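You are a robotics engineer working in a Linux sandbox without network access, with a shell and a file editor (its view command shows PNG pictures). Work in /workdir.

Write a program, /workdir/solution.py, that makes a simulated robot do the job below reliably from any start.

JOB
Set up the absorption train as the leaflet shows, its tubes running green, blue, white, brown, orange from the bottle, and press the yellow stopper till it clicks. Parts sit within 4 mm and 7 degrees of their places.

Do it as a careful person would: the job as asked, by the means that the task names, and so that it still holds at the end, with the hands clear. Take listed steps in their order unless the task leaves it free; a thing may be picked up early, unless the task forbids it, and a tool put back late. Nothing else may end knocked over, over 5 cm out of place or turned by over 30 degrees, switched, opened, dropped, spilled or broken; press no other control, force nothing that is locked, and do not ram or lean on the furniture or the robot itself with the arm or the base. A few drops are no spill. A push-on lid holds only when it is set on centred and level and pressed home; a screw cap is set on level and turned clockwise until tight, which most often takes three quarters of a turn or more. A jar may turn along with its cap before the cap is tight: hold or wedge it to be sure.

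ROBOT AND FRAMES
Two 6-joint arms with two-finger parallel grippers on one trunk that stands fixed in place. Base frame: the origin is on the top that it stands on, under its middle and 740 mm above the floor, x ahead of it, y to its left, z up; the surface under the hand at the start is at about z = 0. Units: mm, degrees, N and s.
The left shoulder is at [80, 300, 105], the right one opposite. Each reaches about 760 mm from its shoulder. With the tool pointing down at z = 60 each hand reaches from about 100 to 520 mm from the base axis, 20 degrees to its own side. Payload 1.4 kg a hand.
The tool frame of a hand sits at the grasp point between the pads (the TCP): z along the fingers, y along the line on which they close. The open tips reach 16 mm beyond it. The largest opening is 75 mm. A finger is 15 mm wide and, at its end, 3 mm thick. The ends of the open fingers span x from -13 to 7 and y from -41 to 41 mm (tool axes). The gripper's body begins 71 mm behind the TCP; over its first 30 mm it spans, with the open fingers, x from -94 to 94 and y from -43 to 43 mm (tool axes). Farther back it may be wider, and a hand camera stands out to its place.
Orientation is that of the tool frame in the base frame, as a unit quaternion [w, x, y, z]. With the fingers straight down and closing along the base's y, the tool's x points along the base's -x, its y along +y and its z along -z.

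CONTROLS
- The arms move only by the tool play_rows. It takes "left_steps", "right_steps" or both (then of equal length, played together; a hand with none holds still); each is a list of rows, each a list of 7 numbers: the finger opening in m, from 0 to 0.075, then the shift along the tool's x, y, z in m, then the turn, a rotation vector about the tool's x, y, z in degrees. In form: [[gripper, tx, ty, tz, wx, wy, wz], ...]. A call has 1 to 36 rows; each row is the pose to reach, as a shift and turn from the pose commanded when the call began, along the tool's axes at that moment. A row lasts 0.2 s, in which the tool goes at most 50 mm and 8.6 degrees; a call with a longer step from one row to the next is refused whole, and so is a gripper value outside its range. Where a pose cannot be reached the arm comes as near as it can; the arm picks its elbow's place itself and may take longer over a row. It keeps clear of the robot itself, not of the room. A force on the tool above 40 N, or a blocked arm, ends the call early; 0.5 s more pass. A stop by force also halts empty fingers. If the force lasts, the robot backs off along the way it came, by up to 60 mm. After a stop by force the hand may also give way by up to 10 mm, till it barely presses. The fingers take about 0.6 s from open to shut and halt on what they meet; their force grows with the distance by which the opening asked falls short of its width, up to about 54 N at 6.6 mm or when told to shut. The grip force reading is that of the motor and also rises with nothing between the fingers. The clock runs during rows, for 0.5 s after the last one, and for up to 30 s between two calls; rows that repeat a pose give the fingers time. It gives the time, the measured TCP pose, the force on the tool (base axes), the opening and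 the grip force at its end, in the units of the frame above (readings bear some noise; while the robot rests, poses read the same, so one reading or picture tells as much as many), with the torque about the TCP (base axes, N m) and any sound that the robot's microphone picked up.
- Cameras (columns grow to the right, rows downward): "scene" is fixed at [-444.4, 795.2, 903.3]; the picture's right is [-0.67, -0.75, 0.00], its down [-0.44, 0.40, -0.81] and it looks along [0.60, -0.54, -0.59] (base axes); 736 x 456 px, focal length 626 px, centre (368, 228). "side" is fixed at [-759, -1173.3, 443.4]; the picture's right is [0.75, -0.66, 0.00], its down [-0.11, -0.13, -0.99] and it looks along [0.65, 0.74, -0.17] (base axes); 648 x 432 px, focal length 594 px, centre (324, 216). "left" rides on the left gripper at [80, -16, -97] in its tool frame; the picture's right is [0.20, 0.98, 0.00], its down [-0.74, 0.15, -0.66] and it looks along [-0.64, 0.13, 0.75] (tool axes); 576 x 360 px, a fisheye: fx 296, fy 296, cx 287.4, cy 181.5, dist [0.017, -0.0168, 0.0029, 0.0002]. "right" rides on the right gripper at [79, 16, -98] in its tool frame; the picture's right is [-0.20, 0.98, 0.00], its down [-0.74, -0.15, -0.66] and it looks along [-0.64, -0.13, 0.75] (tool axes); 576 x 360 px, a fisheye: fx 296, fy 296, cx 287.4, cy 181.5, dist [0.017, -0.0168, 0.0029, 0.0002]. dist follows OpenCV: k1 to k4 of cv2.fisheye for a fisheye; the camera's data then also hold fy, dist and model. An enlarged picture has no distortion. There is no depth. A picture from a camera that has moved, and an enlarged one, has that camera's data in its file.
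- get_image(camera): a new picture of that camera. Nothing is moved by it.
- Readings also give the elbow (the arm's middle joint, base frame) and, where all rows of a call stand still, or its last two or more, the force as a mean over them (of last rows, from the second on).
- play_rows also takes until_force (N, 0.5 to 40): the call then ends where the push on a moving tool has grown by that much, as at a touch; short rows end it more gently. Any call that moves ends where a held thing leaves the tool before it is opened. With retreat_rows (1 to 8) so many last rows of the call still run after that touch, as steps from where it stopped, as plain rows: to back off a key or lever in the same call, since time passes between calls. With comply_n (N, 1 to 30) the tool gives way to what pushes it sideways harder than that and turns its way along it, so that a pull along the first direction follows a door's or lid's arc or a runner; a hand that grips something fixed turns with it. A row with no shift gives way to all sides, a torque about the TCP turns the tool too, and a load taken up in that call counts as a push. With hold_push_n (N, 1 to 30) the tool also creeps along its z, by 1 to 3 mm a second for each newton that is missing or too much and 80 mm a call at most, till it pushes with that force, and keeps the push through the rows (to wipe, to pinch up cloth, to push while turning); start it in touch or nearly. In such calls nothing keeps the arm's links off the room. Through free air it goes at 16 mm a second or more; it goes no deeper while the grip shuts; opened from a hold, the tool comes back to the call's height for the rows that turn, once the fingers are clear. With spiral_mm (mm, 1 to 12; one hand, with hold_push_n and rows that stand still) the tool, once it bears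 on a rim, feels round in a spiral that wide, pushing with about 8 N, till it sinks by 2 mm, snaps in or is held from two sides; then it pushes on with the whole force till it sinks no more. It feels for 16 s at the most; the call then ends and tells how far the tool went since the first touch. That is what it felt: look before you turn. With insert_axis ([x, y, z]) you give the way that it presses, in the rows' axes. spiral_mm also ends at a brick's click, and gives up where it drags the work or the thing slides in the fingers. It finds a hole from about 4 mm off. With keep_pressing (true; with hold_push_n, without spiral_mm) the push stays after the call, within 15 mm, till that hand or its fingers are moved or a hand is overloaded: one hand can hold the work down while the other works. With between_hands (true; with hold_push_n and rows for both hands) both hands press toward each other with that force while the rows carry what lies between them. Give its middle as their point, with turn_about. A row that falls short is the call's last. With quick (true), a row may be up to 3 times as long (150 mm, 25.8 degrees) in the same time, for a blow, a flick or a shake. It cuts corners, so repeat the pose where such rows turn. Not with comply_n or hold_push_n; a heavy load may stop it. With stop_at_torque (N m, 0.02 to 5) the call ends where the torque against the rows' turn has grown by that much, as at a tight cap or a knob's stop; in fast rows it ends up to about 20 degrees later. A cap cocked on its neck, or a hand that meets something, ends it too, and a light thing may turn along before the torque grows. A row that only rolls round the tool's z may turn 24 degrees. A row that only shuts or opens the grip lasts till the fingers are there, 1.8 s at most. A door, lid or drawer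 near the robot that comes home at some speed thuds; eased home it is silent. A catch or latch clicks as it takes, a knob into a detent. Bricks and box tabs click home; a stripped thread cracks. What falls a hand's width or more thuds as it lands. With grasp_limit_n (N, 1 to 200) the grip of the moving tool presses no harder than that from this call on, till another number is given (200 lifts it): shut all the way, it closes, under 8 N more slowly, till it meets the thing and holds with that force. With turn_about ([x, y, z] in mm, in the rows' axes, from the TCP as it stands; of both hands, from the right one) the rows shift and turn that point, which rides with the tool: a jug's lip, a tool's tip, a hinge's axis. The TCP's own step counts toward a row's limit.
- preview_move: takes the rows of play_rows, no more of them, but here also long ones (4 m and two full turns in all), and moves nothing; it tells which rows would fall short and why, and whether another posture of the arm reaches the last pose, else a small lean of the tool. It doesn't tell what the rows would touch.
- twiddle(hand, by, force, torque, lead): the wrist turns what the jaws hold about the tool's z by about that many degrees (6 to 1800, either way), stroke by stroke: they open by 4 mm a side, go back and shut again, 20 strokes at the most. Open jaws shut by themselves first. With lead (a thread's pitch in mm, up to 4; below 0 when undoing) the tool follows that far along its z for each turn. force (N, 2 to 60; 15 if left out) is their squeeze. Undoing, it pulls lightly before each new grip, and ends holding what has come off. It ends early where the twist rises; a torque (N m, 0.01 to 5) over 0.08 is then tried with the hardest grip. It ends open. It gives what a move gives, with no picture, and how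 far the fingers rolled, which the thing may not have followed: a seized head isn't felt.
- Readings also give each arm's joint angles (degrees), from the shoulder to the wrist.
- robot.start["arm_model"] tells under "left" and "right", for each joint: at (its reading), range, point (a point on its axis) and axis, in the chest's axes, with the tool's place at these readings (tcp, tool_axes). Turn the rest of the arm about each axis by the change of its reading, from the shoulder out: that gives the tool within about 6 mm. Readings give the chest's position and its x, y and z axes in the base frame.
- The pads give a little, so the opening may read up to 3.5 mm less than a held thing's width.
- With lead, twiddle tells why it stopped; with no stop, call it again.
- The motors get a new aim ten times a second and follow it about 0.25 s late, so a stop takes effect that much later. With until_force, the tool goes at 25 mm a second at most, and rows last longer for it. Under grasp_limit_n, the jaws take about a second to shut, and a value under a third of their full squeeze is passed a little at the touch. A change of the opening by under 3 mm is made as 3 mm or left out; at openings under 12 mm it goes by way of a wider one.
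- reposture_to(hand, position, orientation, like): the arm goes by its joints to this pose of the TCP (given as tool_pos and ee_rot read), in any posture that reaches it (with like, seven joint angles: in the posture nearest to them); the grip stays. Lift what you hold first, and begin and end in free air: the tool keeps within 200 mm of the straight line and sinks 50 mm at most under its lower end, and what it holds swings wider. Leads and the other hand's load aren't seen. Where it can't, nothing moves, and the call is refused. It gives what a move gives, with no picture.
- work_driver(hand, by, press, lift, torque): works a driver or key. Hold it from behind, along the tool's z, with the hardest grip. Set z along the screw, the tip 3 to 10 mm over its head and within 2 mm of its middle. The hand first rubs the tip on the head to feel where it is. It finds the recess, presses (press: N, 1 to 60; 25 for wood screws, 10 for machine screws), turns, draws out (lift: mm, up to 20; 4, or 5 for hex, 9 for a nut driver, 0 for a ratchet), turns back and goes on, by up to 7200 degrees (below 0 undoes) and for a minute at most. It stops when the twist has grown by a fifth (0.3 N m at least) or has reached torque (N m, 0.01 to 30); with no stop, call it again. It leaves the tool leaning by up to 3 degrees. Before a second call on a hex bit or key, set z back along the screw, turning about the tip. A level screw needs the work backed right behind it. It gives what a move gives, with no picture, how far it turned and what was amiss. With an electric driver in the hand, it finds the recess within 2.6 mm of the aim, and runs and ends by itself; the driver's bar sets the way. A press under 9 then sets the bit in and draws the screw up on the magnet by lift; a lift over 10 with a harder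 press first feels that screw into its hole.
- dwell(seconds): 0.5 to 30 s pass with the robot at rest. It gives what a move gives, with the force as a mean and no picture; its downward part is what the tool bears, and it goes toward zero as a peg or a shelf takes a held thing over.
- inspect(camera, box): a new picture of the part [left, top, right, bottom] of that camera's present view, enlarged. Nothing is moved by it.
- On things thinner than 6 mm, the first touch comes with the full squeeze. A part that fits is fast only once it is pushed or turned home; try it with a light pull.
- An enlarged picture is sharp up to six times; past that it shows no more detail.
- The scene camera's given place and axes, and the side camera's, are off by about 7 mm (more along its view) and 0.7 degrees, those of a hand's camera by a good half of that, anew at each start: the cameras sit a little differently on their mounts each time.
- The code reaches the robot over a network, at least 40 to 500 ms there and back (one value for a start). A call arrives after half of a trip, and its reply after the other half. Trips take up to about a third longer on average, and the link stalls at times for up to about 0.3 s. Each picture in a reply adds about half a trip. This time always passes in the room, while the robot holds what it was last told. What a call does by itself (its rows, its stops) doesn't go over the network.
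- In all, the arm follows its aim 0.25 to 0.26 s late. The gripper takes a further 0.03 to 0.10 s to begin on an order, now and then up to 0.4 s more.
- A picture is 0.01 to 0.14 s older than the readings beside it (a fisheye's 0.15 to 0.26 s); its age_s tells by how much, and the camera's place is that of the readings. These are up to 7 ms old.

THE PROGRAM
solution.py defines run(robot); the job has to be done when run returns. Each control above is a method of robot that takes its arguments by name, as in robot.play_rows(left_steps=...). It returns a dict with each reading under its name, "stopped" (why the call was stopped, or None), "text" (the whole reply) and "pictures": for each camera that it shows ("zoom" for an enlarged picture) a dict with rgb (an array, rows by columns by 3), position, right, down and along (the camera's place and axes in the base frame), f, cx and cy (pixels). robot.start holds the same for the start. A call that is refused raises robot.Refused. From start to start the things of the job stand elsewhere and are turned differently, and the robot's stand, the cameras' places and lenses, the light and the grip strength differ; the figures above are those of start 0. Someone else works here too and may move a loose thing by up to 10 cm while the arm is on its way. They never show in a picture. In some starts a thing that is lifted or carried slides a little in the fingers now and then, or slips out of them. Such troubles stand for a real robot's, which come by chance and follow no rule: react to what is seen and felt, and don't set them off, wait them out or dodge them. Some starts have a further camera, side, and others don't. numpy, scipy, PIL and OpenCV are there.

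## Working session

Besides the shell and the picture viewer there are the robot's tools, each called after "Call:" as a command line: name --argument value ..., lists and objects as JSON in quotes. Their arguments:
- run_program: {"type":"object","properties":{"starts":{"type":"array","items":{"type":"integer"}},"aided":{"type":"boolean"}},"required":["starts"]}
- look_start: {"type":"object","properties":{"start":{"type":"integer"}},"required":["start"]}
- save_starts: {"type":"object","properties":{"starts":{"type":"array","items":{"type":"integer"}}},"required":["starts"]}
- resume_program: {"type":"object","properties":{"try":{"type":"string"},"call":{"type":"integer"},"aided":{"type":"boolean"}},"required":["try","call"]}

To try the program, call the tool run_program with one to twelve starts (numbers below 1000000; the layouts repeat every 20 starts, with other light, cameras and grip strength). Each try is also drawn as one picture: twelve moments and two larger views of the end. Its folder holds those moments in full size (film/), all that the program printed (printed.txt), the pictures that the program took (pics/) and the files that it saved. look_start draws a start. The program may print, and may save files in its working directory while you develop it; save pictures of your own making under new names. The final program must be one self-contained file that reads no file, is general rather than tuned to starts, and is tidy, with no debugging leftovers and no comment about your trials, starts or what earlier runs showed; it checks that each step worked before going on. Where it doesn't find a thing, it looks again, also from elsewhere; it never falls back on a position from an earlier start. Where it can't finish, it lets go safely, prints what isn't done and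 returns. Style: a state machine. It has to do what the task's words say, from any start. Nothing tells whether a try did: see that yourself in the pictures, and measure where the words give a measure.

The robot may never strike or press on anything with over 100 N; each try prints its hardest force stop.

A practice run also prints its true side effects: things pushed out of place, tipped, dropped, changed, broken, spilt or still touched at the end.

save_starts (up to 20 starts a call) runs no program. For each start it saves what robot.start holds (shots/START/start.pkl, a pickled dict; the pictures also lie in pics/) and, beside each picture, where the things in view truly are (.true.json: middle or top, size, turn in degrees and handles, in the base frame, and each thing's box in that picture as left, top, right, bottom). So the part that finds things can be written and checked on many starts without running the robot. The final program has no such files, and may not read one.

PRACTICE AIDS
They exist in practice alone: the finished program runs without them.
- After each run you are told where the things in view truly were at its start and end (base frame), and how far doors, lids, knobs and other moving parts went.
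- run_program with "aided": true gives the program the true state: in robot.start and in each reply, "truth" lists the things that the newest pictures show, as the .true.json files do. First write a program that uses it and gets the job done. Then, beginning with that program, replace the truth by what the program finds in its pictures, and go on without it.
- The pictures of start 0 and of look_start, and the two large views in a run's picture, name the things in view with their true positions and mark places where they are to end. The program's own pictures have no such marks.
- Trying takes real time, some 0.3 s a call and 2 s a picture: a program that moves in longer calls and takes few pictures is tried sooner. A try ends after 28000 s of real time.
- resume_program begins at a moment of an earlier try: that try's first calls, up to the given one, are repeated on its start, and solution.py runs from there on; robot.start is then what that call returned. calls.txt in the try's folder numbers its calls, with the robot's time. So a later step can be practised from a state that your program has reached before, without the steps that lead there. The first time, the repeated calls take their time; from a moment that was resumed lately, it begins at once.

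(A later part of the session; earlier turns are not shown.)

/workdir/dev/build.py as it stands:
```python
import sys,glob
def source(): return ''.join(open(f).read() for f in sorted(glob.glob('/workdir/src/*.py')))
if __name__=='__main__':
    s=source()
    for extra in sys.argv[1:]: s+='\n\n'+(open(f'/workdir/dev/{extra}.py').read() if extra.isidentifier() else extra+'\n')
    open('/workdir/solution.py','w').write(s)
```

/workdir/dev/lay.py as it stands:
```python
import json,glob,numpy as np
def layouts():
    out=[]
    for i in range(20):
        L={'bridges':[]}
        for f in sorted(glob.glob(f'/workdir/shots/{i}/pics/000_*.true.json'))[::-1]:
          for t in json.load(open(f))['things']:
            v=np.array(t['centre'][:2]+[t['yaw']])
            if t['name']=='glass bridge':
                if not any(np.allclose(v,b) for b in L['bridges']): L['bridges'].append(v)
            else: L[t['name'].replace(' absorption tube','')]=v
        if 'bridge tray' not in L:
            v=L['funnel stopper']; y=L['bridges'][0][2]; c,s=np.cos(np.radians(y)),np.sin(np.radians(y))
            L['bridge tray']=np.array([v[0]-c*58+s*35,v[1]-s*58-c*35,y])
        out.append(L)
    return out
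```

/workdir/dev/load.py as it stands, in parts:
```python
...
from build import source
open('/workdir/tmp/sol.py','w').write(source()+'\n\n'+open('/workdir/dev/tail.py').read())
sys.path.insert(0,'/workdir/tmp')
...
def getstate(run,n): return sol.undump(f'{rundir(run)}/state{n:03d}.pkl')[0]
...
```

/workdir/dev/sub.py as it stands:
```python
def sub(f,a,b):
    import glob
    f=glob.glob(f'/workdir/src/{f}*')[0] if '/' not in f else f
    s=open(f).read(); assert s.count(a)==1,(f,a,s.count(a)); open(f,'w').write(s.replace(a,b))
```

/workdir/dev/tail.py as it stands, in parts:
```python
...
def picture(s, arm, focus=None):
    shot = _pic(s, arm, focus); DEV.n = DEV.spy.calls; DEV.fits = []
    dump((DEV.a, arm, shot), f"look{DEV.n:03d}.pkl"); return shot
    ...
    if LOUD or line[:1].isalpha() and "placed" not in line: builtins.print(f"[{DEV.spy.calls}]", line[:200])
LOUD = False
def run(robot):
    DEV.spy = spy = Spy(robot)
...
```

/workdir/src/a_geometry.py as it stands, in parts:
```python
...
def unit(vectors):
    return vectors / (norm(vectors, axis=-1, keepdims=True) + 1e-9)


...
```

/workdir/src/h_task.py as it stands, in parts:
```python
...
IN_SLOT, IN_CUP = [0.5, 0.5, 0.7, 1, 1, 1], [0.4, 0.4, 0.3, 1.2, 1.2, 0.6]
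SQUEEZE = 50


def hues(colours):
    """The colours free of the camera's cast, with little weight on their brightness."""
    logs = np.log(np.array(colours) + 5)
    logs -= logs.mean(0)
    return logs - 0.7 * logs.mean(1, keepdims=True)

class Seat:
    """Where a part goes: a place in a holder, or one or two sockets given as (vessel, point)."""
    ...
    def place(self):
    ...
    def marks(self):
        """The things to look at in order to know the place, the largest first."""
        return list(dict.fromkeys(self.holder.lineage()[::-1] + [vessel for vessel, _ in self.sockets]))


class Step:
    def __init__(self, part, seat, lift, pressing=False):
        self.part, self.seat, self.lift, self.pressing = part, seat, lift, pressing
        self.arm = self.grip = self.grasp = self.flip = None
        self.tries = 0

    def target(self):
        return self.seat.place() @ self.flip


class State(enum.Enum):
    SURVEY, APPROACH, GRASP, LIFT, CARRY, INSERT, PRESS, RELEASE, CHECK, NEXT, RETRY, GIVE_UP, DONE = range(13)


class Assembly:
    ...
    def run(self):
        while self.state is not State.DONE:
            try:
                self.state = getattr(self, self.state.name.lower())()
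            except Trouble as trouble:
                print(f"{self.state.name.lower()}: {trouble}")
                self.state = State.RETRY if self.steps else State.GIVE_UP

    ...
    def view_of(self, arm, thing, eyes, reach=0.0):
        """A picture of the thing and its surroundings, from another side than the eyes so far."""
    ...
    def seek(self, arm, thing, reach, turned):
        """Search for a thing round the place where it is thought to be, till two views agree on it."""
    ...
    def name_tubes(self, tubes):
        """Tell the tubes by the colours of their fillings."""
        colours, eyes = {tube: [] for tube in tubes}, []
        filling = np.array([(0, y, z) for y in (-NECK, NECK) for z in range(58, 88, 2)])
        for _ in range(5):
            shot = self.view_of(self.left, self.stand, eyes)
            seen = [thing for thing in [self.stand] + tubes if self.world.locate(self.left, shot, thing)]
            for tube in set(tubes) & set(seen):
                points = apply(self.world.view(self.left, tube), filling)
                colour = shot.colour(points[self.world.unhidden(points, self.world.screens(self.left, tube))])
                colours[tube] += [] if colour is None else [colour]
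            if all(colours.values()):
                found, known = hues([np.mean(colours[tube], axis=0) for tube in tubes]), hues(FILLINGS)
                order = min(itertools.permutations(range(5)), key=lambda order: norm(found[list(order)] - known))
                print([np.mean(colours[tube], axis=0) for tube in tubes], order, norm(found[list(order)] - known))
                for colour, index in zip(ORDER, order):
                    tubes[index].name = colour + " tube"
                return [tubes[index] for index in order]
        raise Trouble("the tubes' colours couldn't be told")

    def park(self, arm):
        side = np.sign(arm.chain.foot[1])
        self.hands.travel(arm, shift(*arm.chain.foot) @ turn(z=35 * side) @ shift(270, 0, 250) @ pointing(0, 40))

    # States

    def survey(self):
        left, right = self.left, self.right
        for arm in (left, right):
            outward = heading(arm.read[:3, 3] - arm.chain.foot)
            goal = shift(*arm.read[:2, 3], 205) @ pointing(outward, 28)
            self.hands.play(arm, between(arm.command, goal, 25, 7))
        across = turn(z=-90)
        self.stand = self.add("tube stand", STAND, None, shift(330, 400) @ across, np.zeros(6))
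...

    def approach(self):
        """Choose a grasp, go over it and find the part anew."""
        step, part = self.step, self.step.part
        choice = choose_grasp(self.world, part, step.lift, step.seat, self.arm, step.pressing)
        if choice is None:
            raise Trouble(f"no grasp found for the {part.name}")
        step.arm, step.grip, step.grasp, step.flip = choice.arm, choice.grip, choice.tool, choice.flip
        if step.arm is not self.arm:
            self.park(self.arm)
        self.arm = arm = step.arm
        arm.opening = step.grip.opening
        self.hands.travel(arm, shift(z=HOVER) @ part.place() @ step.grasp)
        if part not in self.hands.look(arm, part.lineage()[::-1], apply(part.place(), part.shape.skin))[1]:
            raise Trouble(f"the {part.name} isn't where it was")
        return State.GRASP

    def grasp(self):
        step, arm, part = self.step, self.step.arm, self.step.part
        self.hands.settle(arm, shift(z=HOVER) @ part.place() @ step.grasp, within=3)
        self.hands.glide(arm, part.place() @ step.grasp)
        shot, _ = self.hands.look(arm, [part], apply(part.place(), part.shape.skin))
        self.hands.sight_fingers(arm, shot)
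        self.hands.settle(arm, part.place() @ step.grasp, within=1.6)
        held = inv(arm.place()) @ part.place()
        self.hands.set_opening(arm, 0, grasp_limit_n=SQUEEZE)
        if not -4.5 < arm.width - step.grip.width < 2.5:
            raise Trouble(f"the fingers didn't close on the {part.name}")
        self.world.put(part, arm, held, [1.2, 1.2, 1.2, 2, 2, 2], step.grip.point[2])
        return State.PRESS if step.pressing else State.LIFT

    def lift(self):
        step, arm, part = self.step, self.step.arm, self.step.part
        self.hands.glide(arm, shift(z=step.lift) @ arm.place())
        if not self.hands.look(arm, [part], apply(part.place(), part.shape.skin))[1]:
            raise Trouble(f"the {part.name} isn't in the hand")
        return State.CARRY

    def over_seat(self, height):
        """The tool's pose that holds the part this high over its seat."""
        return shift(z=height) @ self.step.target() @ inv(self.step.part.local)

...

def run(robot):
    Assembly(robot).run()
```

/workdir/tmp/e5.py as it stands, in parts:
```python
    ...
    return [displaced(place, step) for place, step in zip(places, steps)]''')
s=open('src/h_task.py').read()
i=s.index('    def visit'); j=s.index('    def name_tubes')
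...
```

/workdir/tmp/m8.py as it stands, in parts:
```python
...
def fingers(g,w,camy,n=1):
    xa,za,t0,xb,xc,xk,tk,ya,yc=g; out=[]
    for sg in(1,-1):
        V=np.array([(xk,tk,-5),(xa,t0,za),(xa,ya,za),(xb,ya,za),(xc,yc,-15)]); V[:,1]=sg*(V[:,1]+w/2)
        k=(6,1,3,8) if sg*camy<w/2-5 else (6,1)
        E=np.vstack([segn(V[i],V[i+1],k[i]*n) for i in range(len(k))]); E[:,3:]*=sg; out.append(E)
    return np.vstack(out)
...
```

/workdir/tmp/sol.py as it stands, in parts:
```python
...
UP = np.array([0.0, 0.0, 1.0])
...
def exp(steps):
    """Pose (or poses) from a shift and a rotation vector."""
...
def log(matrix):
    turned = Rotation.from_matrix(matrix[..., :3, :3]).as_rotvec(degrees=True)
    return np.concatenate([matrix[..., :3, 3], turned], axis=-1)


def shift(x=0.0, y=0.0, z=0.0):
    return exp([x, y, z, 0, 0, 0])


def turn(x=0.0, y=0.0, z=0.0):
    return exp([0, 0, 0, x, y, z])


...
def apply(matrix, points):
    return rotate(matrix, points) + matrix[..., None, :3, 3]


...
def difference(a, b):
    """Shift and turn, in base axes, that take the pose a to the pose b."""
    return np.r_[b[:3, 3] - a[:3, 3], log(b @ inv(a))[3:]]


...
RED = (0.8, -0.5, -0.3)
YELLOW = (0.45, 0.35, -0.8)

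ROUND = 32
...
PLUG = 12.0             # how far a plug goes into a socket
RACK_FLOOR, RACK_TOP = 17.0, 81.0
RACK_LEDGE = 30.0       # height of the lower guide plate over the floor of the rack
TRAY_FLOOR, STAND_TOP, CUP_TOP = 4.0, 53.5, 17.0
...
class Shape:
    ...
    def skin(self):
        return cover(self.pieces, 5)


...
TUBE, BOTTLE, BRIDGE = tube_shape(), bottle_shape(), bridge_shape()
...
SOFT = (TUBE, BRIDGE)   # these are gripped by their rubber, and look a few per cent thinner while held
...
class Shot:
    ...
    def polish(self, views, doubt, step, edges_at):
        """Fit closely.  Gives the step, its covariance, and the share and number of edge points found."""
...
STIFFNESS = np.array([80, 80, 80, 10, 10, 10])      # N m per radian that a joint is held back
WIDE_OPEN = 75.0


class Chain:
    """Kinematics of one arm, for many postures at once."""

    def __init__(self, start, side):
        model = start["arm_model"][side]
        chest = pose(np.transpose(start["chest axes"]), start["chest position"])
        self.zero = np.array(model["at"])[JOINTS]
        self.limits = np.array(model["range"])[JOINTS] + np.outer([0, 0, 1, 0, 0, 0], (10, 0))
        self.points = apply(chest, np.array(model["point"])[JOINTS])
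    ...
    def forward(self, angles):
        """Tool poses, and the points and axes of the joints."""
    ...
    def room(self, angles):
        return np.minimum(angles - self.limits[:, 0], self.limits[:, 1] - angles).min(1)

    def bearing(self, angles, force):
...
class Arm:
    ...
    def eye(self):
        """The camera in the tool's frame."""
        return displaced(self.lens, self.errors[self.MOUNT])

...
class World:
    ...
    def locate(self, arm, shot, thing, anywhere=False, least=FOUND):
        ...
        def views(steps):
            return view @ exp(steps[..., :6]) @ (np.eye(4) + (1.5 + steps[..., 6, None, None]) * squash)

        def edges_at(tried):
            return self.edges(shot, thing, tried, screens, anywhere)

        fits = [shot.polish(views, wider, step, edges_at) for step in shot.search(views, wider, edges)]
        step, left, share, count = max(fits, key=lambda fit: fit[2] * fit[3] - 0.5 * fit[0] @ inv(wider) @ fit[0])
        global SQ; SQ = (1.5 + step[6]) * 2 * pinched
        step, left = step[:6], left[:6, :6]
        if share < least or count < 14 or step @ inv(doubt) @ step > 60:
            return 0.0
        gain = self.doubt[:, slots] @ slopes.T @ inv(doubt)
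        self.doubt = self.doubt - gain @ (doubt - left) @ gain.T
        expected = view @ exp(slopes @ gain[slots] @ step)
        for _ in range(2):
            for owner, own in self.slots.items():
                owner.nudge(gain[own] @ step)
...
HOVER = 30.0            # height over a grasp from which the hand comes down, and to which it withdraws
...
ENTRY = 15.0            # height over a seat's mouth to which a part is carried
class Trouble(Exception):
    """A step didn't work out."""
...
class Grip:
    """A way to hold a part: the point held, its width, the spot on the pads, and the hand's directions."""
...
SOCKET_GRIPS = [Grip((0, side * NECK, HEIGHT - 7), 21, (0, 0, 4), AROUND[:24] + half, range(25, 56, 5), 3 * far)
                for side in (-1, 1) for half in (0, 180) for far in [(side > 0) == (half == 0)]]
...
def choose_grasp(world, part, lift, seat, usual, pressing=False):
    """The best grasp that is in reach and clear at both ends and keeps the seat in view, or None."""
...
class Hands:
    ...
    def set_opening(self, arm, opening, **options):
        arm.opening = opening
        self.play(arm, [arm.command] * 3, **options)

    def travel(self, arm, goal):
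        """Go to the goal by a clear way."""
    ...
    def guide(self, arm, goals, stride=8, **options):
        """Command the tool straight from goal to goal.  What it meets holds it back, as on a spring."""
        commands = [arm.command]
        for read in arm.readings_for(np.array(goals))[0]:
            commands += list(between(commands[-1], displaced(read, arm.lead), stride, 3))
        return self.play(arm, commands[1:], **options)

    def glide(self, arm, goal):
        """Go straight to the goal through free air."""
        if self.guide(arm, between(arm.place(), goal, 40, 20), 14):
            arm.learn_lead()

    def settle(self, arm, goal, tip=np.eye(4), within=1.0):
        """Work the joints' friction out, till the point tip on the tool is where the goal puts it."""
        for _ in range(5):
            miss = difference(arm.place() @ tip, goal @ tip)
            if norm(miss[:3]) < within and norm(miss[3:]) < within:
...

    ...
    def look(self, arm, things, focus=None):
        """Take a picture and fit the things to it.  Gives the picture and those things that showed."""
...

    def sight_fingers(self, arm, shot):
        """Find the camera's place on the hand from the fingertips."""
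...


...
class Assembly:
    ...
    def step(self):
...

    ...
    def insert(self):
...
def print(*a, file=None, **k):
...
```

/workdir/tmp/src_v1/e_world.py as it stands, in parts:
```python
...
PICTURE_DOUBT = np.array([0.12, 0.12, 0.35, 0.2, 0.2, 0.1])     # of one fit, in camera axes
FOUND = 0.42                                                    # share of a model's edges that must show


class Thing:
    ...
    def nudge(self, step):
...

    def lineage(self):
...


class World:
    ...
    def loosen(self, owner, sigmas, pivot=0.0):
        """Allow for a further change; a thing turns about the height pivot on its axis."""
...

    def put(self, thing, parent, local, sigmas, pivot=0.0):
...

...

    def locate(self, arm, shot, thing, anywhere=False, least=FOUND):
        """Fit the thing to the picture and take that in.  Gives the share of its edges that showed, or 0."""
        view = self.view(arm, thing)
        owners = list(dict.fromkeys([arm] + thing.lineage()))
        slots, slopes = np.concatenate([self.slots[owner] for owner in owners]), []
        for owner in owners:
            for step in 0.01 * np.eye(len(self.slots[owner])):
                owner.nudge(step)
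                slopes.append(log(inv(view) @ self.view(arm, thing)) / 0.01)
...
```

```bash
cd /workdir; cat > tmp/pv.py <<'E'
import sys; sys.path.insert(0,'/workdir/dev')
from load import *
D=pickle.load(open('runs/026_start8/pv.pkl','rb'))
a=getstate('22.8',28); arm=a.left
arm.errors[:]=0
def seg(p,a,b):
    t=np.clip((p-a)@(b-a)/((b-a)@(b-a)),0,1); return norm(p-a-t[...,None]*(b-a),axis=-1)
rows=[]
for P,q,t in D[:270]:
    T,pts,ax=arm.chain.forward(q[None]); pts=pts[0]
    cam=(P@arm.eye())[:3,3]; tip=P[:3,3]; bod=apply(P,np.array([[0,0,-85.]]))[0]
    foot=arm.chain.foot
    rows.append(('body' in t, seg(cam,pts[1],pts[2]), seg(cam,foot,foot+(0,0,105)), norm(cam-pts[1]), seg(tip,foot,foot+(0,0,105)), seg(bod,foot,foot+(0,0,105)),seg(bod,pts[1],pts[2]),*q))
R=np.array(rows,float); np.set_printoptions(precision=0,linewidth=200,threshold=10000)
print(pts)
R=R[np.argsort(R[:,1])]
print(R[(R[:,0]>0)|(R[:,1]<100)|(R[:,5]<100)])
E
python3 tmp/pv.py
```

```text
[[  60.  300.   64.]
 [  79.  295.  105.]
 [-113.  347.  278.]
 [ 114.  285.  370.]
 [ 181.  267.  324.]
 [ 151.  246.  286.]]
[[   1.    1.   12.   31.  120.   80.   71.  -87.  -80.  147.   69.   55.  -30.]
 [   1.   17.   21.   19.  112.   93.   73.   18.  -41.  151.   56.   86.  -17.]
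 [   1.   18.   34.   20.  127.  113.   93.   53.  -33.  147.   55.   88.  -12.]
 [   1.   19.   35.   34.  120.  103.   86.  -21.  -46.  144.   62.   86.  -12.]
 [   1.   23.   42.   52.  110.   96.   85.   51.  -66.  142.   68.   82.  -10.]
 [   1.   24.   54.   66.   96.   93.   84.  -18.  -63.  140.   73.   82.  -13.]
 [   1.   25.   43.   48.   93.   88.   71.   38.  -41.  146.   67.   87.  -20.]
 [   1.   25.   44.   30.  117.  117.   97.  -20.  -23.  144.   58.   90.  -11.]
 [   1.   25.   37.   25.  162.  109.   90.   28.  -60.  155.   45.   84.   -7.]
 [   1.   30.   48.   30.  164.  122.  102.  -52.  -50.  151.   47.   75.  -22.]
 [   1.   31.   46.   31.  166.  123.  107.   46.  -61.  147.   50.   90.   -0.]
 [   1.   31.   51.   31.  158.  132.  112.  -49.  -35.  146.   49.   86.  -12.]
 [   1.   33.   49.   33.  147.  124.  105.   35.  -36.  146.   53.   84.  -20.]
 [   1.   35.   36.   35.  116.   80.   62.  -44.  -61.  151.   65.   64.  -42.]
 [   1.   36.   48.   36.  146.  111.   91.  -65.  -47.  152.   50.   75.  -30.]
 [   1.   36.   65.   68.  108.  112.   98.   21.  -47.  137.   71.   85.  -14.]
 [   1.   37.   43.   41.  151.  121.  111.  -72.  -72.  141.   60.   65.  -19.]
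 [   1.   38.   61.   61.  102.  104.   87.   58.  -39.  141.   69.   87.  -23.]
 [   1.   39.   72.   68.  107.  118.  101.   16.  -29.  137.   70.   90.   -2.]
 [   1.   41.   81.   87.   94.  113.  101.   12.  -52.  134.   77.   84.  -15.]
 [   1.   42.   57.   42.  182.  129.  109.   52.  -53.  155.   39.   80.  -11.]
 [   1.   42.   48.   42.  115.  102.   82.  -30.  -37.  149.   58.   84.  -30.]
 [   1.   42.   56.   42.  164.  133.  117.   30.  -55.  142.   55.   69.  -25.]
 [   1.   44.   54.   52.  111.   99.   81.   47.  -43.  145.   64.   93.   13.]
 [   1.   45.   52.   45.  157.  109.   89.   34.  -54.  156.   44.   98.   12.]
 [   1.   48.   60.   48.  150.  124.  107.  -25.  -50.  143.   60.   66.  -38.]
 [   1.   49.   69.   67.  136.  132.  118.  -54.  -48.  135.   66.   85.  -10.]
 [   1.   49.   89.   89.  111.  131.  114.   37.  -38.  132.   75.   88.   -9.]
 [   1.   50.   74.   69.  124.  128.  111.  -31.  -35.  136.   68.   86.  -20.]
 [   1.   50.   66.   50.  186.  147.  131.  -38.  -59.  143.   47.   75.  -13.]
 [   1.   51.   35.   51.  124.   58.   44.   18.  -84.  158.   66.  130.   38.]
 [   1.   51.   69.   68.  113.  111.   95.   50.  -43.  139.   68.   94.   12.]
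 [   1.   52.   46.   53.   98.   62.   42.    2.  -63.  156.   62.  100.   21.]
 [   1.   54.   56.   55.  101.   80.   62.  -44.  -53.  150.   67.   72.  -47.]
 [   1.   54.   70.   54.  159.  102.   86.   17.  -69.  154.   54.  135.   39.]
 [   1.   57.   74.   57.  175.  134.  115.   44.  -45.  150.   46.   66.  -36.]
 [   0.   57.   79.   85.  125.  131.  123.  -13.  -65.  132.   71.   88.   -2.]
 [   1.   60.   78.   60.  169.  156.  136.  -43.  -21.  139.   52.   90.   -2.]
 [   0.   60.  103.  106.  115.  142.  126.   41.  -48.  127.   78.   84.  -15.]
 [   1.   61.   80.   61.  199.  159.  141.  -46.  -42.  143.   43.   87.   -5.]
 [   0.   62.   75.   62.  135.  127.  107.   19.  -25.  144.   55.   92.   17.]
 [   0.   63.   79.   63.  156.  136.  116.   47.  -29.  146.   49.   94.   17.]
 [   0.   64.   76.   73.  149.  140.  129.   55.  -59.  134.   63.   95.    6.]
 [   1.   64.   48.   64.   94.   55.   36.  -19.  -66.  159.   71.   57.  -61.]
 [   0.   65.   83.   65.  143.  113.   95.  -11.  -45.  145.   71.   43.  -79.]
 [   0.   65.   76.   78.  145.  139.  132.   38.  -68.  132.   66.   97.    6.]
 [   1.   67.   56.   67.  180.  111.   91.   34.  -75.  166.   35.   90.   -0.]
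 [   0.   69.   86.   69.  180.  150.  130.  -28.  -31.  146.   43.   96.   14.]
 [   1.   69.   88.   69.  214.  161.  143.  -10.  -53.  148.   35.   88.   -1.]
 [   0.   71.   90.   71.  180.  148.  133.  -78.  -46.  139.   65.   35.  -64.]
 [   0.   71.   88.   71.  195.  158.  141.  -15.  -47.  142.   46.   99.   10.]
 [   1.   72.   60.   72.  122.   76.   60.  -79.  -44.  156.   80.   36. -105.]
 [   0.   72.   88.   72.  203.  167.  152.   20.  -55.  139.   48.   60.  -24.]
 [   0.   73.   87.   85.  103.  111.   97.   58.  -44.  138.   74.   79.  -44.]
 [   0.   73.   82.   77.  143.  136.  127.   -3.  -61.  133.   69.  116.   28.]
 [   1.   73.   60.   73.  179.  115.   96.   32.  -67.  166.   33.   97.    6.]
 [   0.   73.   81.   81.  167.  153.  146.  -25.  -72.  132.   60.   85.   -3.]
 [   0.   73.   86.   78.  168.  158.  145.   22.  -51.  132.   64.   65.  -30.]
 [   1.   74.   65.   74.  167.  105.   86.   54.  -69.  164.   40.  113.   21.]
 [   0.   75.   85.   79.  115.  117.  103.   -4.  -47.  138.   74.   69.  -52.]
 [   1.   75.   20.   75.  118.   55.   47.  -63.  -74.  163.   74.   39.  -68.]
 [   0.   76.   89.   76.  170.  136.  116.   49.  -37.  152.   41.  101.   24.]
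 [   0.   76.   97.   96.  118.  132.  119.  -38.  -49.  131.   74.   99.   21.]
 [   0.   76.   94.   76.  196.  168.  150.   42.  -38.  138.   50.   72.  -28.]
 [   0.   76.   89.   77.  155.  148.  135.  -69.  -47.  130.   82.   41.  -70.]
 [   0.   77.   84.   77.  100.   98.   87.   34.  -57.  139.   79.  120.   56.]
 [   0.   77.   97.   77.  216.  174.  155.   13.  -35.  144.   38.   78.  -18.]
 [   0.   77.   92.   78.  178.  163.  146.  -59.  -38.  134.   58.   74.  -29.]
 [   0.   78.   90.   79.  146.  140.  124.  -54.  -44.  135.   69.   62.  -52.]
 [   0.   79.  114.  106.  145.  163.  144.  -27.  -26.  126.   73.   87.  -22.]
 [   0.   79.  130.  135.  132.  168.  147.  -27.  -51.  119.   83.   79.  -19.]
 [   0.   79.   93.   79.  199.  170.  154.    7.  -51.  137.   49.   93.    3.]
 [   0.   79.   94.   79.  194.  159.  146.   52.  -62.  139.   51.  122.   22.]
 [   0.   79.  115.  115.  122.  149.  132.  -34.  -45.  126.   78.   95.   13.]
 [   0.   79.   77.   79.  173.  109.   90.  -16.  -69.  163.   40.  123.   28.]
 [   0.   79.   95.   79.  209.  172.  155.    6.  -49.  139.   44.   94.    4.]
 [   0.   80.  123.  120.  139.  167.  146.  -57.  -37.  122.   78.   84.  -21.]
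 [   1.   80.   89.   80.  117.   95.   76.  -47.  -48.  149.   62.  107.   45.]
 [   0.   80.   95.   87.  171.  163.  149.  -12.  -46.  131.   61.   93.    5.]
 [   0.   80.   82.   80.  130.   83.   65.    3.  -59.  158.   62.  133.   64.]
 [   0.   81.   95.   81.  185.  165.  152.   15.  -49.  131.   69.   38.  -55.]
 [   0.   81.   99.   81.  196.  169.  150.   40.  -31.  139.   49.   75.  -31.]
 [   0.   81.   98.  100.  108.  129.  117.   72.  -60.  129.   82.  113.   35.]
 [   0.   82.   95.   82.  161.  123.  105.    3.  -41.  149.   62.   40.  -77.]
 [   0.   82.  124.  118.  149.  173.  151.  -48.  -29.  122.   76.   86.  -18.]
 [   0.   83.  102.   94.  175.  171.  156.   -3.  -41.  128.   63.   89.   -2.]
 [   0.   83.  146.  143.  131.  176.  146.  -25.  -28.  118.   85.   88.  -21.]
 [   0.   83.  132.  135.  144.  175.  154.  -35.  -49.  118.   80.   86.   -7.]
 [   0.   83.  100.   83.  186.  148.  128.   21.  -39.  148.   42.  105.   25.]
 [   0.   83.   95.   85.  186.  168.  155.   61.  -54.  133.   56.   96.    6.]
 [   0.   84.  104.   84.  208.  184.  165.   -1.  -19.  138.   44.   86.  -14.]
 [   0.   85.   97.   87.  142.  140.  124.    9.  -41.  135.   69.   69.  -50.]
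 [   0.   85.  147.  151.  137.  180.  153.  -38.  -50.  115.   85.   89.   -1.]
 [   0.   85.  105.   85.  209.  185.  165.  -47.  -19.  138.   43.   89.   -3.]
 [   0.   86.  102.   90.  180.  169.  152.   26.  -34.  132.   59.   94.    9.]
 [   0.   86.  103.   86.  221.  168.  148.  -29.  -42.  152.   30.   66.  -25.]
 [   0.   86.  108.   98.  172.  172.  156.   -1.  -34.  128.   64.   92.    4.]
 [   0.   86.  100.   88.  165.  159.  145.  -70.  -46.  129.   73.   50.  -57.]
 [   1.   87.   94.   87.  157.  105.   87.   65.  -56.  157.   53.  135.   55.]
 [   0.   87.  129.  125.  110.  146.  124.   43.  -28.  127.   80.   90.   19.]
 [   0.   87.  105.   87.  201.  174.  155.   13.  -30.  139.   48.   73.  -34.]
 [   0.   87.  100.   87.  150.  123.  103.  -34.  -39.  151.   49.  105.   38.]
 [   0.   88.  156.  150.  153.  194.  160.   56.  -21.  114.   83.   90.   -7.]
 [   1.   88.  103.   88.  124.  112.   93.  -75.  -41.  144.   74.   55.  -85.]
 [   0.   88.   99.   88.  170.  133.  113.  -30.  -40.  152.   50.   51.  -62.]
 [   0.   90.  106.   90.  132.  114.   98.  -26.  -48.  141.   72.  127.   66.]
 [   0.   90.  102.   91.  165.  154.  139.  -19.  -45.  134.   62.  106.   26.]
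 [   0.   90.  120.  106.  174.  182.  161.  -42.  -14.  125.   66.   90.    2.]
 [   0.   91.  107.  101.  141.  155.  140.   28.  -47.  125.   83.   55.  -60.]
 [   0.   92.  111.   99.  151.  154.  136.  -45.  -24.  133.   65.   92.   20.]
 [   0.   92.  105.   92.  229.  166.  146.   23.  -47.  157.   21.   92.    2.]
 [   0.   92.  119.  114.  155.  169.  152.  -47.  -42.  124.   72.   97.   13.]
 [   0.   92.  113.  104.  170.  171.  155.  -35.  -37.  127.   65.   95.   12.]
 [   0.   92.  109.   92.  190.  161.  142.   20.  -33.  141.   48.  102.   25.]
 [   0.   93.  111.   93.  206.  181.  162.  -24.  -27.  137.   48.   75.  -32.]
 [   0.   93.  108.   93.  212.  187.  171.   17.  -40.  133.   50.   89.   -1.]
 [   0.   93.  109.   96.  201.  186.  170.   39.  -40.  129.   56.   76.  -20.]
 [   0.   93.  111.   93.  220.  177.  161.   69.  -51.  142.   39.  107.   14.]
 [   0.   94.  112.   94.  215.  180.  161.  -42.  -32.  139.   43.   97.   12.]
 [   0.   94.  110.   94.  229.  182.  162.   31.  -29.  149.   26.   90.   -0.]
 [   0.   94.  117.  100.  186.  188.  168.   -6.   -8.  128.   59.   90.  -18.]
 [   0.   94.  139.  136.  133.  170.  146.   38.  -32.  121.   82.   84.  -34.]
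 [   0.   95.  110.   95.  148.  130.  111.   -5.  -37.  146.   61.   60.  -70.]
 [   0.   95.  129.  129.  154.  176.  159.    2.  -52.  119.   77.   98.   11.]
 [   0.   95.  109.  106.  112.  135.  121.   84.  -55.  128.   83.  116.   45.]
 [   0.   95.  125.  117.  143.  162.  143.   -1.  -29.  126.   73.   93.   19.]
 [   0.   96.  120.  109.  191.  190.  172.  -49.  -32.  124.   63.   88.   -4.]
 [   0.   96.  109.   96.  152.  136.  118.   28.  -39.  140.   61.  106.   39.]
 [   1.   97.  110.   97.  136.  116.   96.  -42.  -37.  149.   67.   51.  -88.]
 [   0.   97.  160.  159.  158.  198.  165.  -43.  -37.  112.   84.   91.    4.]
 [   0.   98.  149.  149.  151.  187.  161.   -8.  -45.  115.   82.   96.   11.]
 [   1.   99.  116.   99.  131.  122.  104.  -70.  -35.  141.   79.   49.  -98.]
 [   0.   99.  116.   99.  175.  155.  142.   20.  -48.  133.   72.  142.   61.]
 [   0.  100.  127.  122.  119.  148.  130.  -33.  -35.  128.   79.   82.  -46.]
 [   0.  100.  119.  106.  199.  192.  175.   -2.  -32.  126.   60.   79.  -22.]
 [   1.  115.  140.  137.   96.  131.  114.  -18.  -36.  133.   83.   90.  -55.]
 [   1.  131.  144.  131.   92.  113.   96.   36.  -40.  140.   85.   71. -104.]]
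```

```bash
cd /workdir; cp -r src tmp/src_v2; cat > tmp/ed.py <<'E'
import sys; sys.path.insert(0,'/workdir/dev')
from sub import sub
sub('b_','RACK_LEDGE = 30.0 ','RACK_LEDGE = 34.0 ')
sub('a_','YELLOW = (0.45, 0.35, -0.8)\n','') if 'YELLOW' in open('/workdir/src/a_geometry.py').read() else sub('b_','YELLOW = (0.45, 0.35, -0.8)\n','')
sub('b_','x=-45)]\n\n\n\n','x=-45)]\n\n\n')
f='c_' if 'class Chain' in open('/workdir/src/c_vision.py').read() else 'd_'
sub(f,'''WIDE_OPEN = 75.0
''','''WIDE_OPEN = 75.0
BULGES = np.array([(80, 0, -97), (0, 0, -85), (0, 0, 0)])       # camera, body and fingers, in the tool's frame
BERTHS = np.array([72, 100, 90])                                # how far these keep from the arm's own upper arm
''')
sub(f,'''        return np.minimum(angles - self.limits[:, 0], self.limits[:, 1] - angles).min(1)
''','''        """About how many degrees the joints keep from their limits, and from folding the hand onto the arm."""
        tools, points, _ = self.forward(angles)
        spots, upper = apply(tools, BULGES) - points[:, 1:2], unit(points[:, 2:3] - points[:, 1:2])
        gaps = norm(spots - (spots * upper).sum(-1, keepdims=True).clip(0, 260) * upper, axis=2) - BERTHS
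        return np.c_[angles - self.limits[:, 0], self.limits[:, 1] - angles, gaps / 2].min(1)
''')
sub('e_','''        global SQ; SQ = (1.5 + step[6]) * 2 * pinched
''','')
E
python3 tmp/ed.py; grep -n "SQ" dev/*.py; grep -n "range(15, 51" src/*.py; timeout 500 python3 dev/dry.py
```

```text
dev/replay.py:22:            rows.append((name,old,new,time.time()-t0,n,d,sol.SQ))
src/f_planning.py:119:    BOTTLE: SOCKET_GRIPS + [Grip((0, 0, 88), 40, (0, 0, 0), (90, 270), range(15, 51, 5), -9)],
 0 b:l   2> -2 t15 c-5 | g:l -50>-54 t25 c 2 | o:l -43>-47 t25 c 2 | f:l -75>-77 t50 c 9 | s:r  60> 58 t55 c 8 | s:l  -9> -9 t33 c16
 1 b:l   1> -4 t15 c-5 | g:l -52>-56 t25 c 2 | o:l -44>-49 t25 c 2 | f:l -43>-49 t45 c 9 | s:r  62> 56 t55 c 8 | s:l -34>-34 t33 c16
 2 b:l  -3> -2 t15 c-5 | g:l  -3> -2 t25 c 2 | o:l -40>-39 t25 c 2 | f:r  68> 66 t45 c 9 | s:r  60> 58 t53 c 6 | s:l -39>-39 t35 c17
 3 b:l  -4> -3 t15 c-5 | g:l  -4> -3 t25 c 2 | o:l -34>-33 t25 c 2 | f:l -75>-78 t45 c 8 | s:l -60>-63 t53 c 6 | s:l -18>-18 t38 c16
 4 b:l   2>  0 t15 c-5 | g:l -50>-52 t25 c 2 | o:l -43>-45 t25 c 2 | f:r  60> 60 t40 c 6 | s:r  60> 60 t48 c 5 | s:l -60>-60 t45 c18
 5 b:l   0> -2 t15 c-3 | g:l -60>-62 t25 c 2 | o:l -45>-47 t30 c 3 | f:r  53> 50 t35 c 6 | s:r  60> 58 t43 c 5 | s:l -54>-54 t38 c17
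 6 b:l   2> -4 t15 c-5 | g:l   2> -4 t25 c 2 | o:l -28>-34 t25 c 2 | f:l -60>-64 t35 c 4 | s:l -45>-49 t43 c 5 | s:l  18> 18 t50 c16
 7 b:l  -2> -6 t15 c-5 | g:l  -2> -6 t25 c 2 | o:l -24>-29 t25 c 2 | f:l -37>-43 t30 c 3 | s:l -22>-29 t40 c 5 | s:l  32> 32 t50 c16
 8 b:l -50>-49 t25 c16 | g:l -66>-64 t25 c 2 | o:l -58>-56 t30 c 7 | f:r  45> 49 t30 c 5 | s:r  60> 64 t35 c 4 | s:r  72> 72 t35 c17
 9 b:l   0> -1 t15 c-5 | g:l   0> -1 t25 c 2 | o:l -22>-24 t25 c 2 | f:l -54>-54 t35 c 4 | s:l -39>-38 t40 c 5 | s:l -16>-16 t35 c15
10 b:l   3>  4 t15 c-5 | g:l -50>-49 t25 c 2 | o:l -50>-49 t25 c 3 | f:r  60> 64 t45 c10 | s:r  60> 64 t53 c 6 | s:l -41>-41 t35 c16
11 b:l   0>  4 t15 c-5 | g:l   0>  4 t30 c 3 | o:l -22>-19 t25 c 2 | f:l -37>-33 t30 c 3 | s:l -22>-19 t40 c 5 | s:l -33>-33 t60 c17
12 b:l   1>  0 t15 c-5 | g:l   1>  0 t25 c 2 | o:l -29>-30 t25 c 2 | f:l -68>-68 t40 c 4 | s:l -52>-52 t48 c 5 | s:l -22>-22 t35 c15
13 b:l   0>  2 t15 c-5 | g:l -52>-50 t25 c 2 | o:l -37>-35 t30 c 3 | f:r  68> 70 t45 c 9 | s:r  60> 62 t50 c 6 | s:l -35>-35 t33 c16
14 b:l   3> -2 t15 c-5 | g:l -50>-54 t25 c 2 | o:l -42>-47 t25 c 2 | f:l -75>-77 t50 c10 | s:r  60> 58 t55 c 8 | s:l -25>-25 t33 c16
15 b:l   2>  6 t15 c-5 | g:l -50>-46 t25 c 2 | o:l -43>-39 t25 c 3 | f:r  68> 74 t45 c10 | s:r  60> 66 t53 c 6 | s:l -39>-39 t35 c16
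16 b:l  -1> -2 t15 c-5 | g:l  -1> -2 t25 c 2 | o:l -24>-24 t25 c 2 | f:l -45>-47 t35 c 4 | s:l -30>-32 t40 c 5 | s:l  13> 13 t38 c16
17 b:l  -3>  4 t15 c-1 | g:l -55>-49 t25 c 2 | o:l -48>-41 t30 c 3 | f:r  53> 56 t35 c 6 | s:r  60> 64 t40 c 5 | s:l -33>-33 t35 c17
18 b:l   0>  0 t15 c-5 | g:l -52>-52 t25 c 2 | o:l -45>-45 t25 c 2 | f:r  68> 68 t45 c 9 | s:r  60> 60 t53 c 6 | s:l  -7> -7 t35 c16
19 b:l  -1>  1 t15 c-5 | g:l  -1>  1 t25 c 2 | o:l -38>-36 t25 c 2 | f:l -36>-36 t45 c 7 | s:l -59>-59 t53 c 6 | s:l -14>-14 t35 c15
```

```bash
cd /workdir; cat > tmp/ed.py <<'E'
import sys; sys.path.insert(0,'/workdir/dev')
from sub import sub
sub('f_','''    BOTTLE: SOCKET_GRIPS + [Grip((0, 0, 88), 40, (0, 0, 0), (90, 270), range(15, 51, 5), -9)],
''','''    BOTTLE: SOCKET_GRIPS + [Grip((0, 0, 86), 40, (0, 0, 0), (90, 270), np.arange(0, 41, 2.5), -12),
                            Grip((0, 0, 86), 62, (0, 0, 0), (0, 180), np.arange(0, 41, 2.5), -6)],
''')
E
python3 tmp/ed.py; sed -i 's/,sol.SQ))/,0))/' dev/replay.py; timeout 500 python3 dev/dry.py 0 5 8 17 7 4
```

```text
 0 b:l   2> -2 t13 c-7 | g:l -50>-54 t25 c 2 | o:l -43>-47 t25 c 2 | f:l -75>-77 t50 c 9 | s:r  60> 58 t55 c 8 | s:l  -9> -9 t33 c16
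 5 b:l   0> -2 t10 c-6 | g:l -60>-62 t25 c 2 | o:l -45>-47 t30 c 3 | f:r  53> 50 t35 c 6 | s:r  60> 58 t43 c 5 | s:l -54>-54 t38 c17
 8 b:l -88>-86 t10 c 1 | g:l -66>-64 t25 c 2 | o:l -58>-56 t30 c 7 | f:r  45> 49 t30 c 5 | s:r  60> 64 t35 c 4 | s:r  72> 72 t35 c17
17 b:l  -3>  4 t 8 c-5 | g:l -55>-49 t25 c 2 | o:l -48>-41 t30 c 3 | f:r  53> 56 t35 c 6 | s:r  60> 64 t40 c 5 | s:l -33>-33 t35 c17
 7 b:l  -2> -6 t13 c-7 | g:l  -2> -6 t25 c 2 | o:l -24>-29 t25 c 2 | f:l -37>-43 t30 c 3 | s:l -22>-29 t40 c 5 | s:l  32> 32 t50 c16
 4 b:l   2>  0 t13 c-7 | g:l -50>-52 t25 c 2 | o:l -43>-45 t25 c 2 | f:r  60> 60 t40 c 6 | s:r  60> 60 t48 c 5 | s:l -60>-60 t45 c18
```

```bash
cd /workdir; python3 - <<'E'
s=open('src/e_world.py').read()
i=s.index('    def locate(self')
s=s[:i]+'''    def dependence(self, arm, thing):
        """The errors on which the camera's view of the thing depends, and how much it does on each."""
        view, owners, slopes = self.view(arm, thing), list(dict.fromkeys([arm] + thing.lineage())), []
        for owner in owners:
            for step in 0.01 * np.eye(len(self.slots[owner])):
                owner.nudge(step)
                slopes.append(log(inv(view) @ self.view(arm, thing)) / 0.01)
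                owner.nudge(-step)
        return np.concatenate([self.slots[owner] for owner in owners]), np.transpose(slopes)

    def fit(self, arm, shot, thing, doubt, screens, anywhere):
        """The step that lays the thing on the picture, its covariance, and the share and number of edges found."""
        view, wider = self.view(arm, thing), block_diag(doubt, 1)
        pinched = thing.parent is arm and thing.shape in SOFT
        squash = inv(thing.local) @ np.diag([0, -0.02, 0, 0]) @ thing.local * pinched

        def views(steps):
            return view @ exp(steps[..., :6]) @ (np.eye(4) + (1.5 + steps[..., 6, None, None]) * squash)

        def edges_at(tried):
            return self.edges(shot, thing, tried, screens, anywhere)

        edges = self.edges(shot, thing, view, None if anywhere else screens, anywhere)
        fits = [shot.polish(views, wider, step, edges_at) for step in shot.search(views, wider, edges)]
        step, left, share, count = max(fits, key=lambda fit: fit[2] * fit[3] - 0.5 * fit[0] @ inv(wider) @ fit[0])
        likely = count >= 14 and step[:6] @ inv(doubt) @ step[:6] < 60
        return step[:6], left[:6, :6], share * likely, count * likely

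    def locate(self, arm, shot, thing, anywhere=False, least=FOUND):
        """Fit the thing to the picture and take that in.  Gives the share of its edges that showed, or 0."""
        view, (slots, slopes) = self.view(arm, thing), self.dependence(arm, thing)
        screens = self.screens(arm, thing)[-1 if anywhere else 0:] if thing in self.things else []
        edges = self.edges(shot, thing, view, None if anywhere else screens, anywhere)
        if len(edges) < 12:
            return 0.0
        centre = shift(*apply(view, edges[:, :3]).mean(0))
        scale = np.r_[np.full(3, centre[2, 3] / 140), 1, 1, 1]
        bias = log(inv(view) @ centre @ exp(np.diag(PICTURE_DOUBT * scale)) @ inv(centre) @ view)
        doubt = slopes @ self.doubt[np.ix_(slots, slots)] @ slopes.T + bias.T @ bias
        step, left, share, count = self.fit(arm, shot, thing, doubt, screens, anywhere)
        if thing.parent is arm and thing in self.things and share < 0.8:
            slide = log(inv(thing.local) @ exp(0.01 * np.diag(SLIDE)) @ thing.local) / 0.01
            slid = self.fit(arm, shot, thing, doubt + slide.T @ slide, screens, anywhere)
            if slid[2] > max(share + 0.06, least) and slid[3] > count:
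                (step, left, share, count), doubt = slid, doubt + slide.T @ slide
                self.doubt[np.ix_(self.slots[thing], self.slots[thing])] += slide.T @ slide
        if share < least:
            return 0.0
        gain = self.doubt[:, slots] @ slopes.T @ inv(doubt)
        self.doubt = self.doubt - gain @ (doubt - left) @ gain.T
        expected = view @ exp(slopes @ gain[slots] @ step)
        for _ in range(2):
            for owner, own in self.slots.items():
                owner.nudge(gain[own] @ step)
            step = log(inv(self.view(arm, thing)) @ expected)
        return share

'''
s=s.replace('''must show
''','''must show
SLIDE = np.array([8, 0, 8, 0, 8, 0])                            # what a part may do between the pads, in tool axes
''',1)
open('src/e_world.py','w').write(s)

s=open('src/h_task.py').read()
i=s.index('    def approach(self)'); j=s.index('def run(robot)')
s=s[:i]+'''    def approach(self):
        """Choose a grasp, go over it and find the part anew."""
        step, part = self.step, self.step.part
        choice = choose_grasp(self.world, part, step.lift, step.seat, self.arm, step.pressing)
        if choice is None:
            raise Trouble(f"no grasp found for the {part.name}")
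        step.grip, step.grasp, step.flip = choice.grip, choice.tool, choice.flip
        if choice.arm is not self.arm:
            self.park(self.arm)
        self.arm = arm = choice.arm
        arm.opening = step.grip.opening
        self.hands.travel(arm, shift(z=HOVER + 22 * (part.shape is BOTTLE)) @ part.place() @ step.grasp)
        if part not in self.hands.look(arm, part.lineage()[::-1], apply(part.place(), part.shape.skin))[1]:
            raise Trouble(f"the {part.name} isn't where it was")
        return State.GRASP

    def grasp(self):
        step, arm, part = self.step, self.arm, self.step.part
        self.hands.settle(arm, shift(z=HOVER) @ part.place() @ step.grasp, within=3)
        self.hands.glide(arm, part.place() @ step.grasp)
        shot, _ = self.hands.look(arm, [part], apply(part.place(), part.shape.skin))
        self.hands.sight_fingers(arm, shot)
        self.hands.settle(arm, part.place() @ step.grasp, within=1.6)
        step.source, held = Seat(part.parent, part.local, step.lift), inv(arm.place()) @ part.place()
        self.hands.set_opening(arm, 0, grasp_limit_n=SQUEEZE)
        if not -4.5 < arm.width - step.grip.width < 2.5:
            raise Trouble(f"the fingers didn't close on the {part.name}")
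        self.world.put(part, arm, held, [1.2, 1.2, 1.2, 2, 2, 2], step.grip.point[2])
        return State.PRESS if step.pressing else State.LIFT

    def lift(self):
        step, arm, part = self.step, self.arm, self.step.part
        self.hands.glide(arm, shift(z=step.lift) @ arm.place())
        if not (self.holding() and self.hands.look(arm, [part], apply(part.place(), part.shape.skin))[1]):
            raise Trouble(f"the {part.name} isn't in the hand")
        self.raise_clear(step.source, step.lift)
        return State.CARRY

    def carry(self):
        step, arm = self.step, self.arm
        goal = self.over_seat(step.seat.depth + ENTRY)
        if step.seat.depth > PLUG:
            goal = shift(*-45 * unit(goal[:2, 2])) @ goal
        self.hands.travel(arm, goal)
        self.look_at_seat()
        return State.INSERT

    def insert(self):
        step, arm, part = self.step, self.arm, self.step.part
        self.hands.glide(arm, self.over_seat(step.seat.depth + 12))
        self.look_at_seat()
        if not (self.tip_in() and self.peck_in() if part.shape is BOTTLE else self.lower_in()):
            raise Trouble(f"the {part.name} doesn't go in")
        self.hands.guide(arm, [self.over_seat(height) for height in (15, -8) if height < self.height() or height < 0])
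        self.look_at_seat()
        trace("home", self.height())
        if self.height() > 3.5:
            raise Trouble(f"the {part.name} doesn't go home")
        return State.RELEASE

    def press(self):
        if not self.hands.press(self.arm):
            raise Trouble("the stopper didn't click")
        return State.RELEASE

    def release(self):
        step = self.step
        self.hands.guide(self.arm, [shift(z=-2) @ self.arm.place()])
        self.let_go(step.seat.holder, inv(step.seat.holder.place()) @ step.target())
        return State.CHECK

    def check(self):
        step, arm, part = self.step, self.arm, self.step.part
        if part not in self.hands.look(arm, step.seat.marks() + [part], apply(part.place(), part.shape.skin))[1]:
            raise Trouble(f"the {part.name} isn't on its seat")
        trace(f"{part.name} placed", difference(step.target(), part.place()).round(1))
        return State.NEXT

    def next(self):
        self.steps.pop(0)
        if not self.steps:
            self.park(self.arm)
        return State.APPROACH if self.steps else State.DONE

    def retry(self):
        """Get clear after trouble, and take the step up again."""
        step, part = self.step, self.step.part
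        step.tries += 1
        if step.tries > MOST_TRIES:
            return State.GIVE_UP
        if self.holding() and not step.pressing:
            self.raise_clear(step.seat, step.seat.depth + ENTRY)
            self.world.loosen(part, [1.5, 1.5, 1.5, 2, 2, 2], step.grip.point[2])
            return State.CARRY
        if part.parent is self.arm:
            self.let_go(step.source.holder, step.source.local)
        elif self.arm.opening == 0:
            self.let_go(part.parent, part.local)
        return State.SEARCH

    def search(self):
        """Find the part again: its holder may have been moved, or it may have slipped from the fingers."""
        part = self.step.part
        self.refind(self.arm, part.lineage()[-1])
        if part.shape is BOTTLE:
            self.refind(self.arm, part)
        return State.APPROACH

    def give_up(self):
        print("Not done:", ", ".join(step.part.name for step in self.steps))
        return State.DONE


'''+s[j:]
s=s.replace('''    # States
''','''    def refind(self, arm, thing):
        """Make sure of a thing's place, and search for it if it has been moved."""
        if not self.world.locate(arm, self.view_of(arm, thing, []), thing, least=0.55):
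            self.seek(arm, thing, 55, 15)

    # Handling the part

    def holding(self):
        return self.step.part.parent is self.arm and self.arm.width > self.step.grip.width - 6

    def over_seat(self, height):
        """The tool's pose that holds the part this high over its seat."""
        return shift(z=height) @ self.step.target() @ inv(self.step.part.local)

    def height(self):
        """How high the held part is over its seat."""
        return (inv(self.step.target()) @ self.step.part.place())[2, 3]

    def raise_clear(self, seat, height):
        """If the held part is over that seat, raise it to this height."""
        offset = difference(seat.place(), self.step.part.place())
        if norm(offset[:2]) < 20 and offset[2] < height - 4:
            self.hands.glide(self.arm, shift(z=height - offset[2]) @ self.arm.place())

    def let_go(self, holder, local):
        """Open the fingers and withdraw; the part is taken to stay at that place in the holder."""
        step, arm = self.step, self.arm
        self.hands.set_opening(arm, step.grip.opening)
        arm.lead = np.zeros(6)
        self.world.put(step.part, holder, local, [1, 1, 1.5, 1.5, 1.5, 1.5], step.seat.depth)
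        self.hands.glide(arm, shift(z=HOVER) @ arm.place())

    def look_at_seat(self):
        """Find the held part and its seat in one picture."""
        step, part = self.step, self.step.part
        if not self.holding():
            raise Trouble(f"the {part.name} has slipped out")
        mouth = apply(step.target(), part.shape.skin[part.shape.skin[:, 2] < step.seat.depth]) + (0, 0, -10)
        focus = None if step.seat.depth > PLUG else np.vstack([mouth, apply(part.place(), part.shape.skin)])
        self.world.loosen(part, [0.3, 0.3, 0.3, 0.5, 0.5, 0.5], step.grip.point[2])
        seen = self.hands.look(self.arm, step.seat.marks() + [part], focus)[1]
        if part not in seen or len(seen) < 2:
            raise Trouble(f"the {part.name} and its place aren't both seen")

    def lower_in(self):
        step, top = self.step, self.step.seat.depth
        aside = shift(*0.9 * sunflower(step.tries))
        self.hands.settle(self.arm, aside @ self.over_seat(top + 3), step.part.local)
        self.hands.guide(self.arm, [aside @ self.over_seat(max(top - 22, 0))], 4)
        trace("in", self.height())
        return self.height() < top - 7

    def tipped(self, pivot, height, inset, leans):
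        """The tool's pose that holds the part turned about its point pivot, which is set in toward the axis."""
        tipped = shift(*pivot - inset * np.sign(pivot) * (1, 1, 0)) @ turn(*leans) @ shift(*-pivot)
        return shift(z=height) @ self.step.target() @ tipped @ inv(self.step.part.local)

    def tip_in(self):
        """The bottle's pocket is tight: put a corner in, slide it to the walls, and right the bottle along them."""
        arm, tip, top = self.arm, self.step.part.local, self.step.seat.depth
        corner, twist = np.array([20.0, -31.0, 0.0]), (0, -1, 1, -2, 2)[self.step.tries % 5]

        def cornered(depth, inset, lean):
            return self.tipped(corner, top - depth, inset, (lean, lean, twist))

        self.hands.settle(arm, cornered(-4, 2.8, 5), tip)
        self.look_at_seat()
        self.hands.settle(arm, cornered(-4, 2.8, 5), tip)
        self.hands.guide(arm, [cornered(6, 2.8, 5), cornered(7, -4, 5), cornered(16, -4, 4)], 2)
        trace("tipped", self.height())
        if self.height() < top - 3:
            self.hands.guide(arm, [cornered(22, -2, 1)], 2)
        trace("righted", self.height())
        return self.height() < top - 7

    def peck_in(self):
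        """Feel for the hole in the lower plate, with the bottle leaning a little differently each time."""
        mouth = UP * (self.step.seat.depth - RACK_LEDGE)
        for peck in range(24):
            leans = 0.42 * sunflower(peck)
            self.hands.guide(self.arm, [self.tipped(mouth, RACK_LEDGE + rise, 0, leans) for rise in (5, -9)], 4)
            trace("peck", peck, self.height())
            if self.height() < RACK_LEDGE - 3:
                return True
        return False

    # States
''')
s=s.replace('''SQUEEZE = 50
''','''SQUEEZE = 50
MOST_TRIES = 7


def sunflower(index):
    """A point of an even pattern that widens round (0, 0)."""
    return np.sqrt(index) * np.array([np.cos(2.4 * index), np.sin(2.4 * index)])
''')
s=s.replace("        self.arm = self.grip = self.grasp = self.flip = None\n","        self.grip = self.grasp = self.flip = self.source = None\n")
s=s.replace("RETRY, GIVE_UP, DONE = range(13)","RETRY, SEARCH, GIVE_UP, DONE = range(14)")
s=s.replace("                print([np.mean(colours","                trace([np.mean(colours")
open('src/h_task.py','w').write(s)
t=open('dev/tail.py').read()
t=t.replace("LOUD = False","LOUD = False\ndef trace(*a): print(' ', *[round(float(x), 1) if isinstance(x, float) else x for x in a])")
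open('dev/tail.py','w').write(t)
E
python3 dev/build.py tail; python3 -c "import solution"
```

```text
(no output)
```

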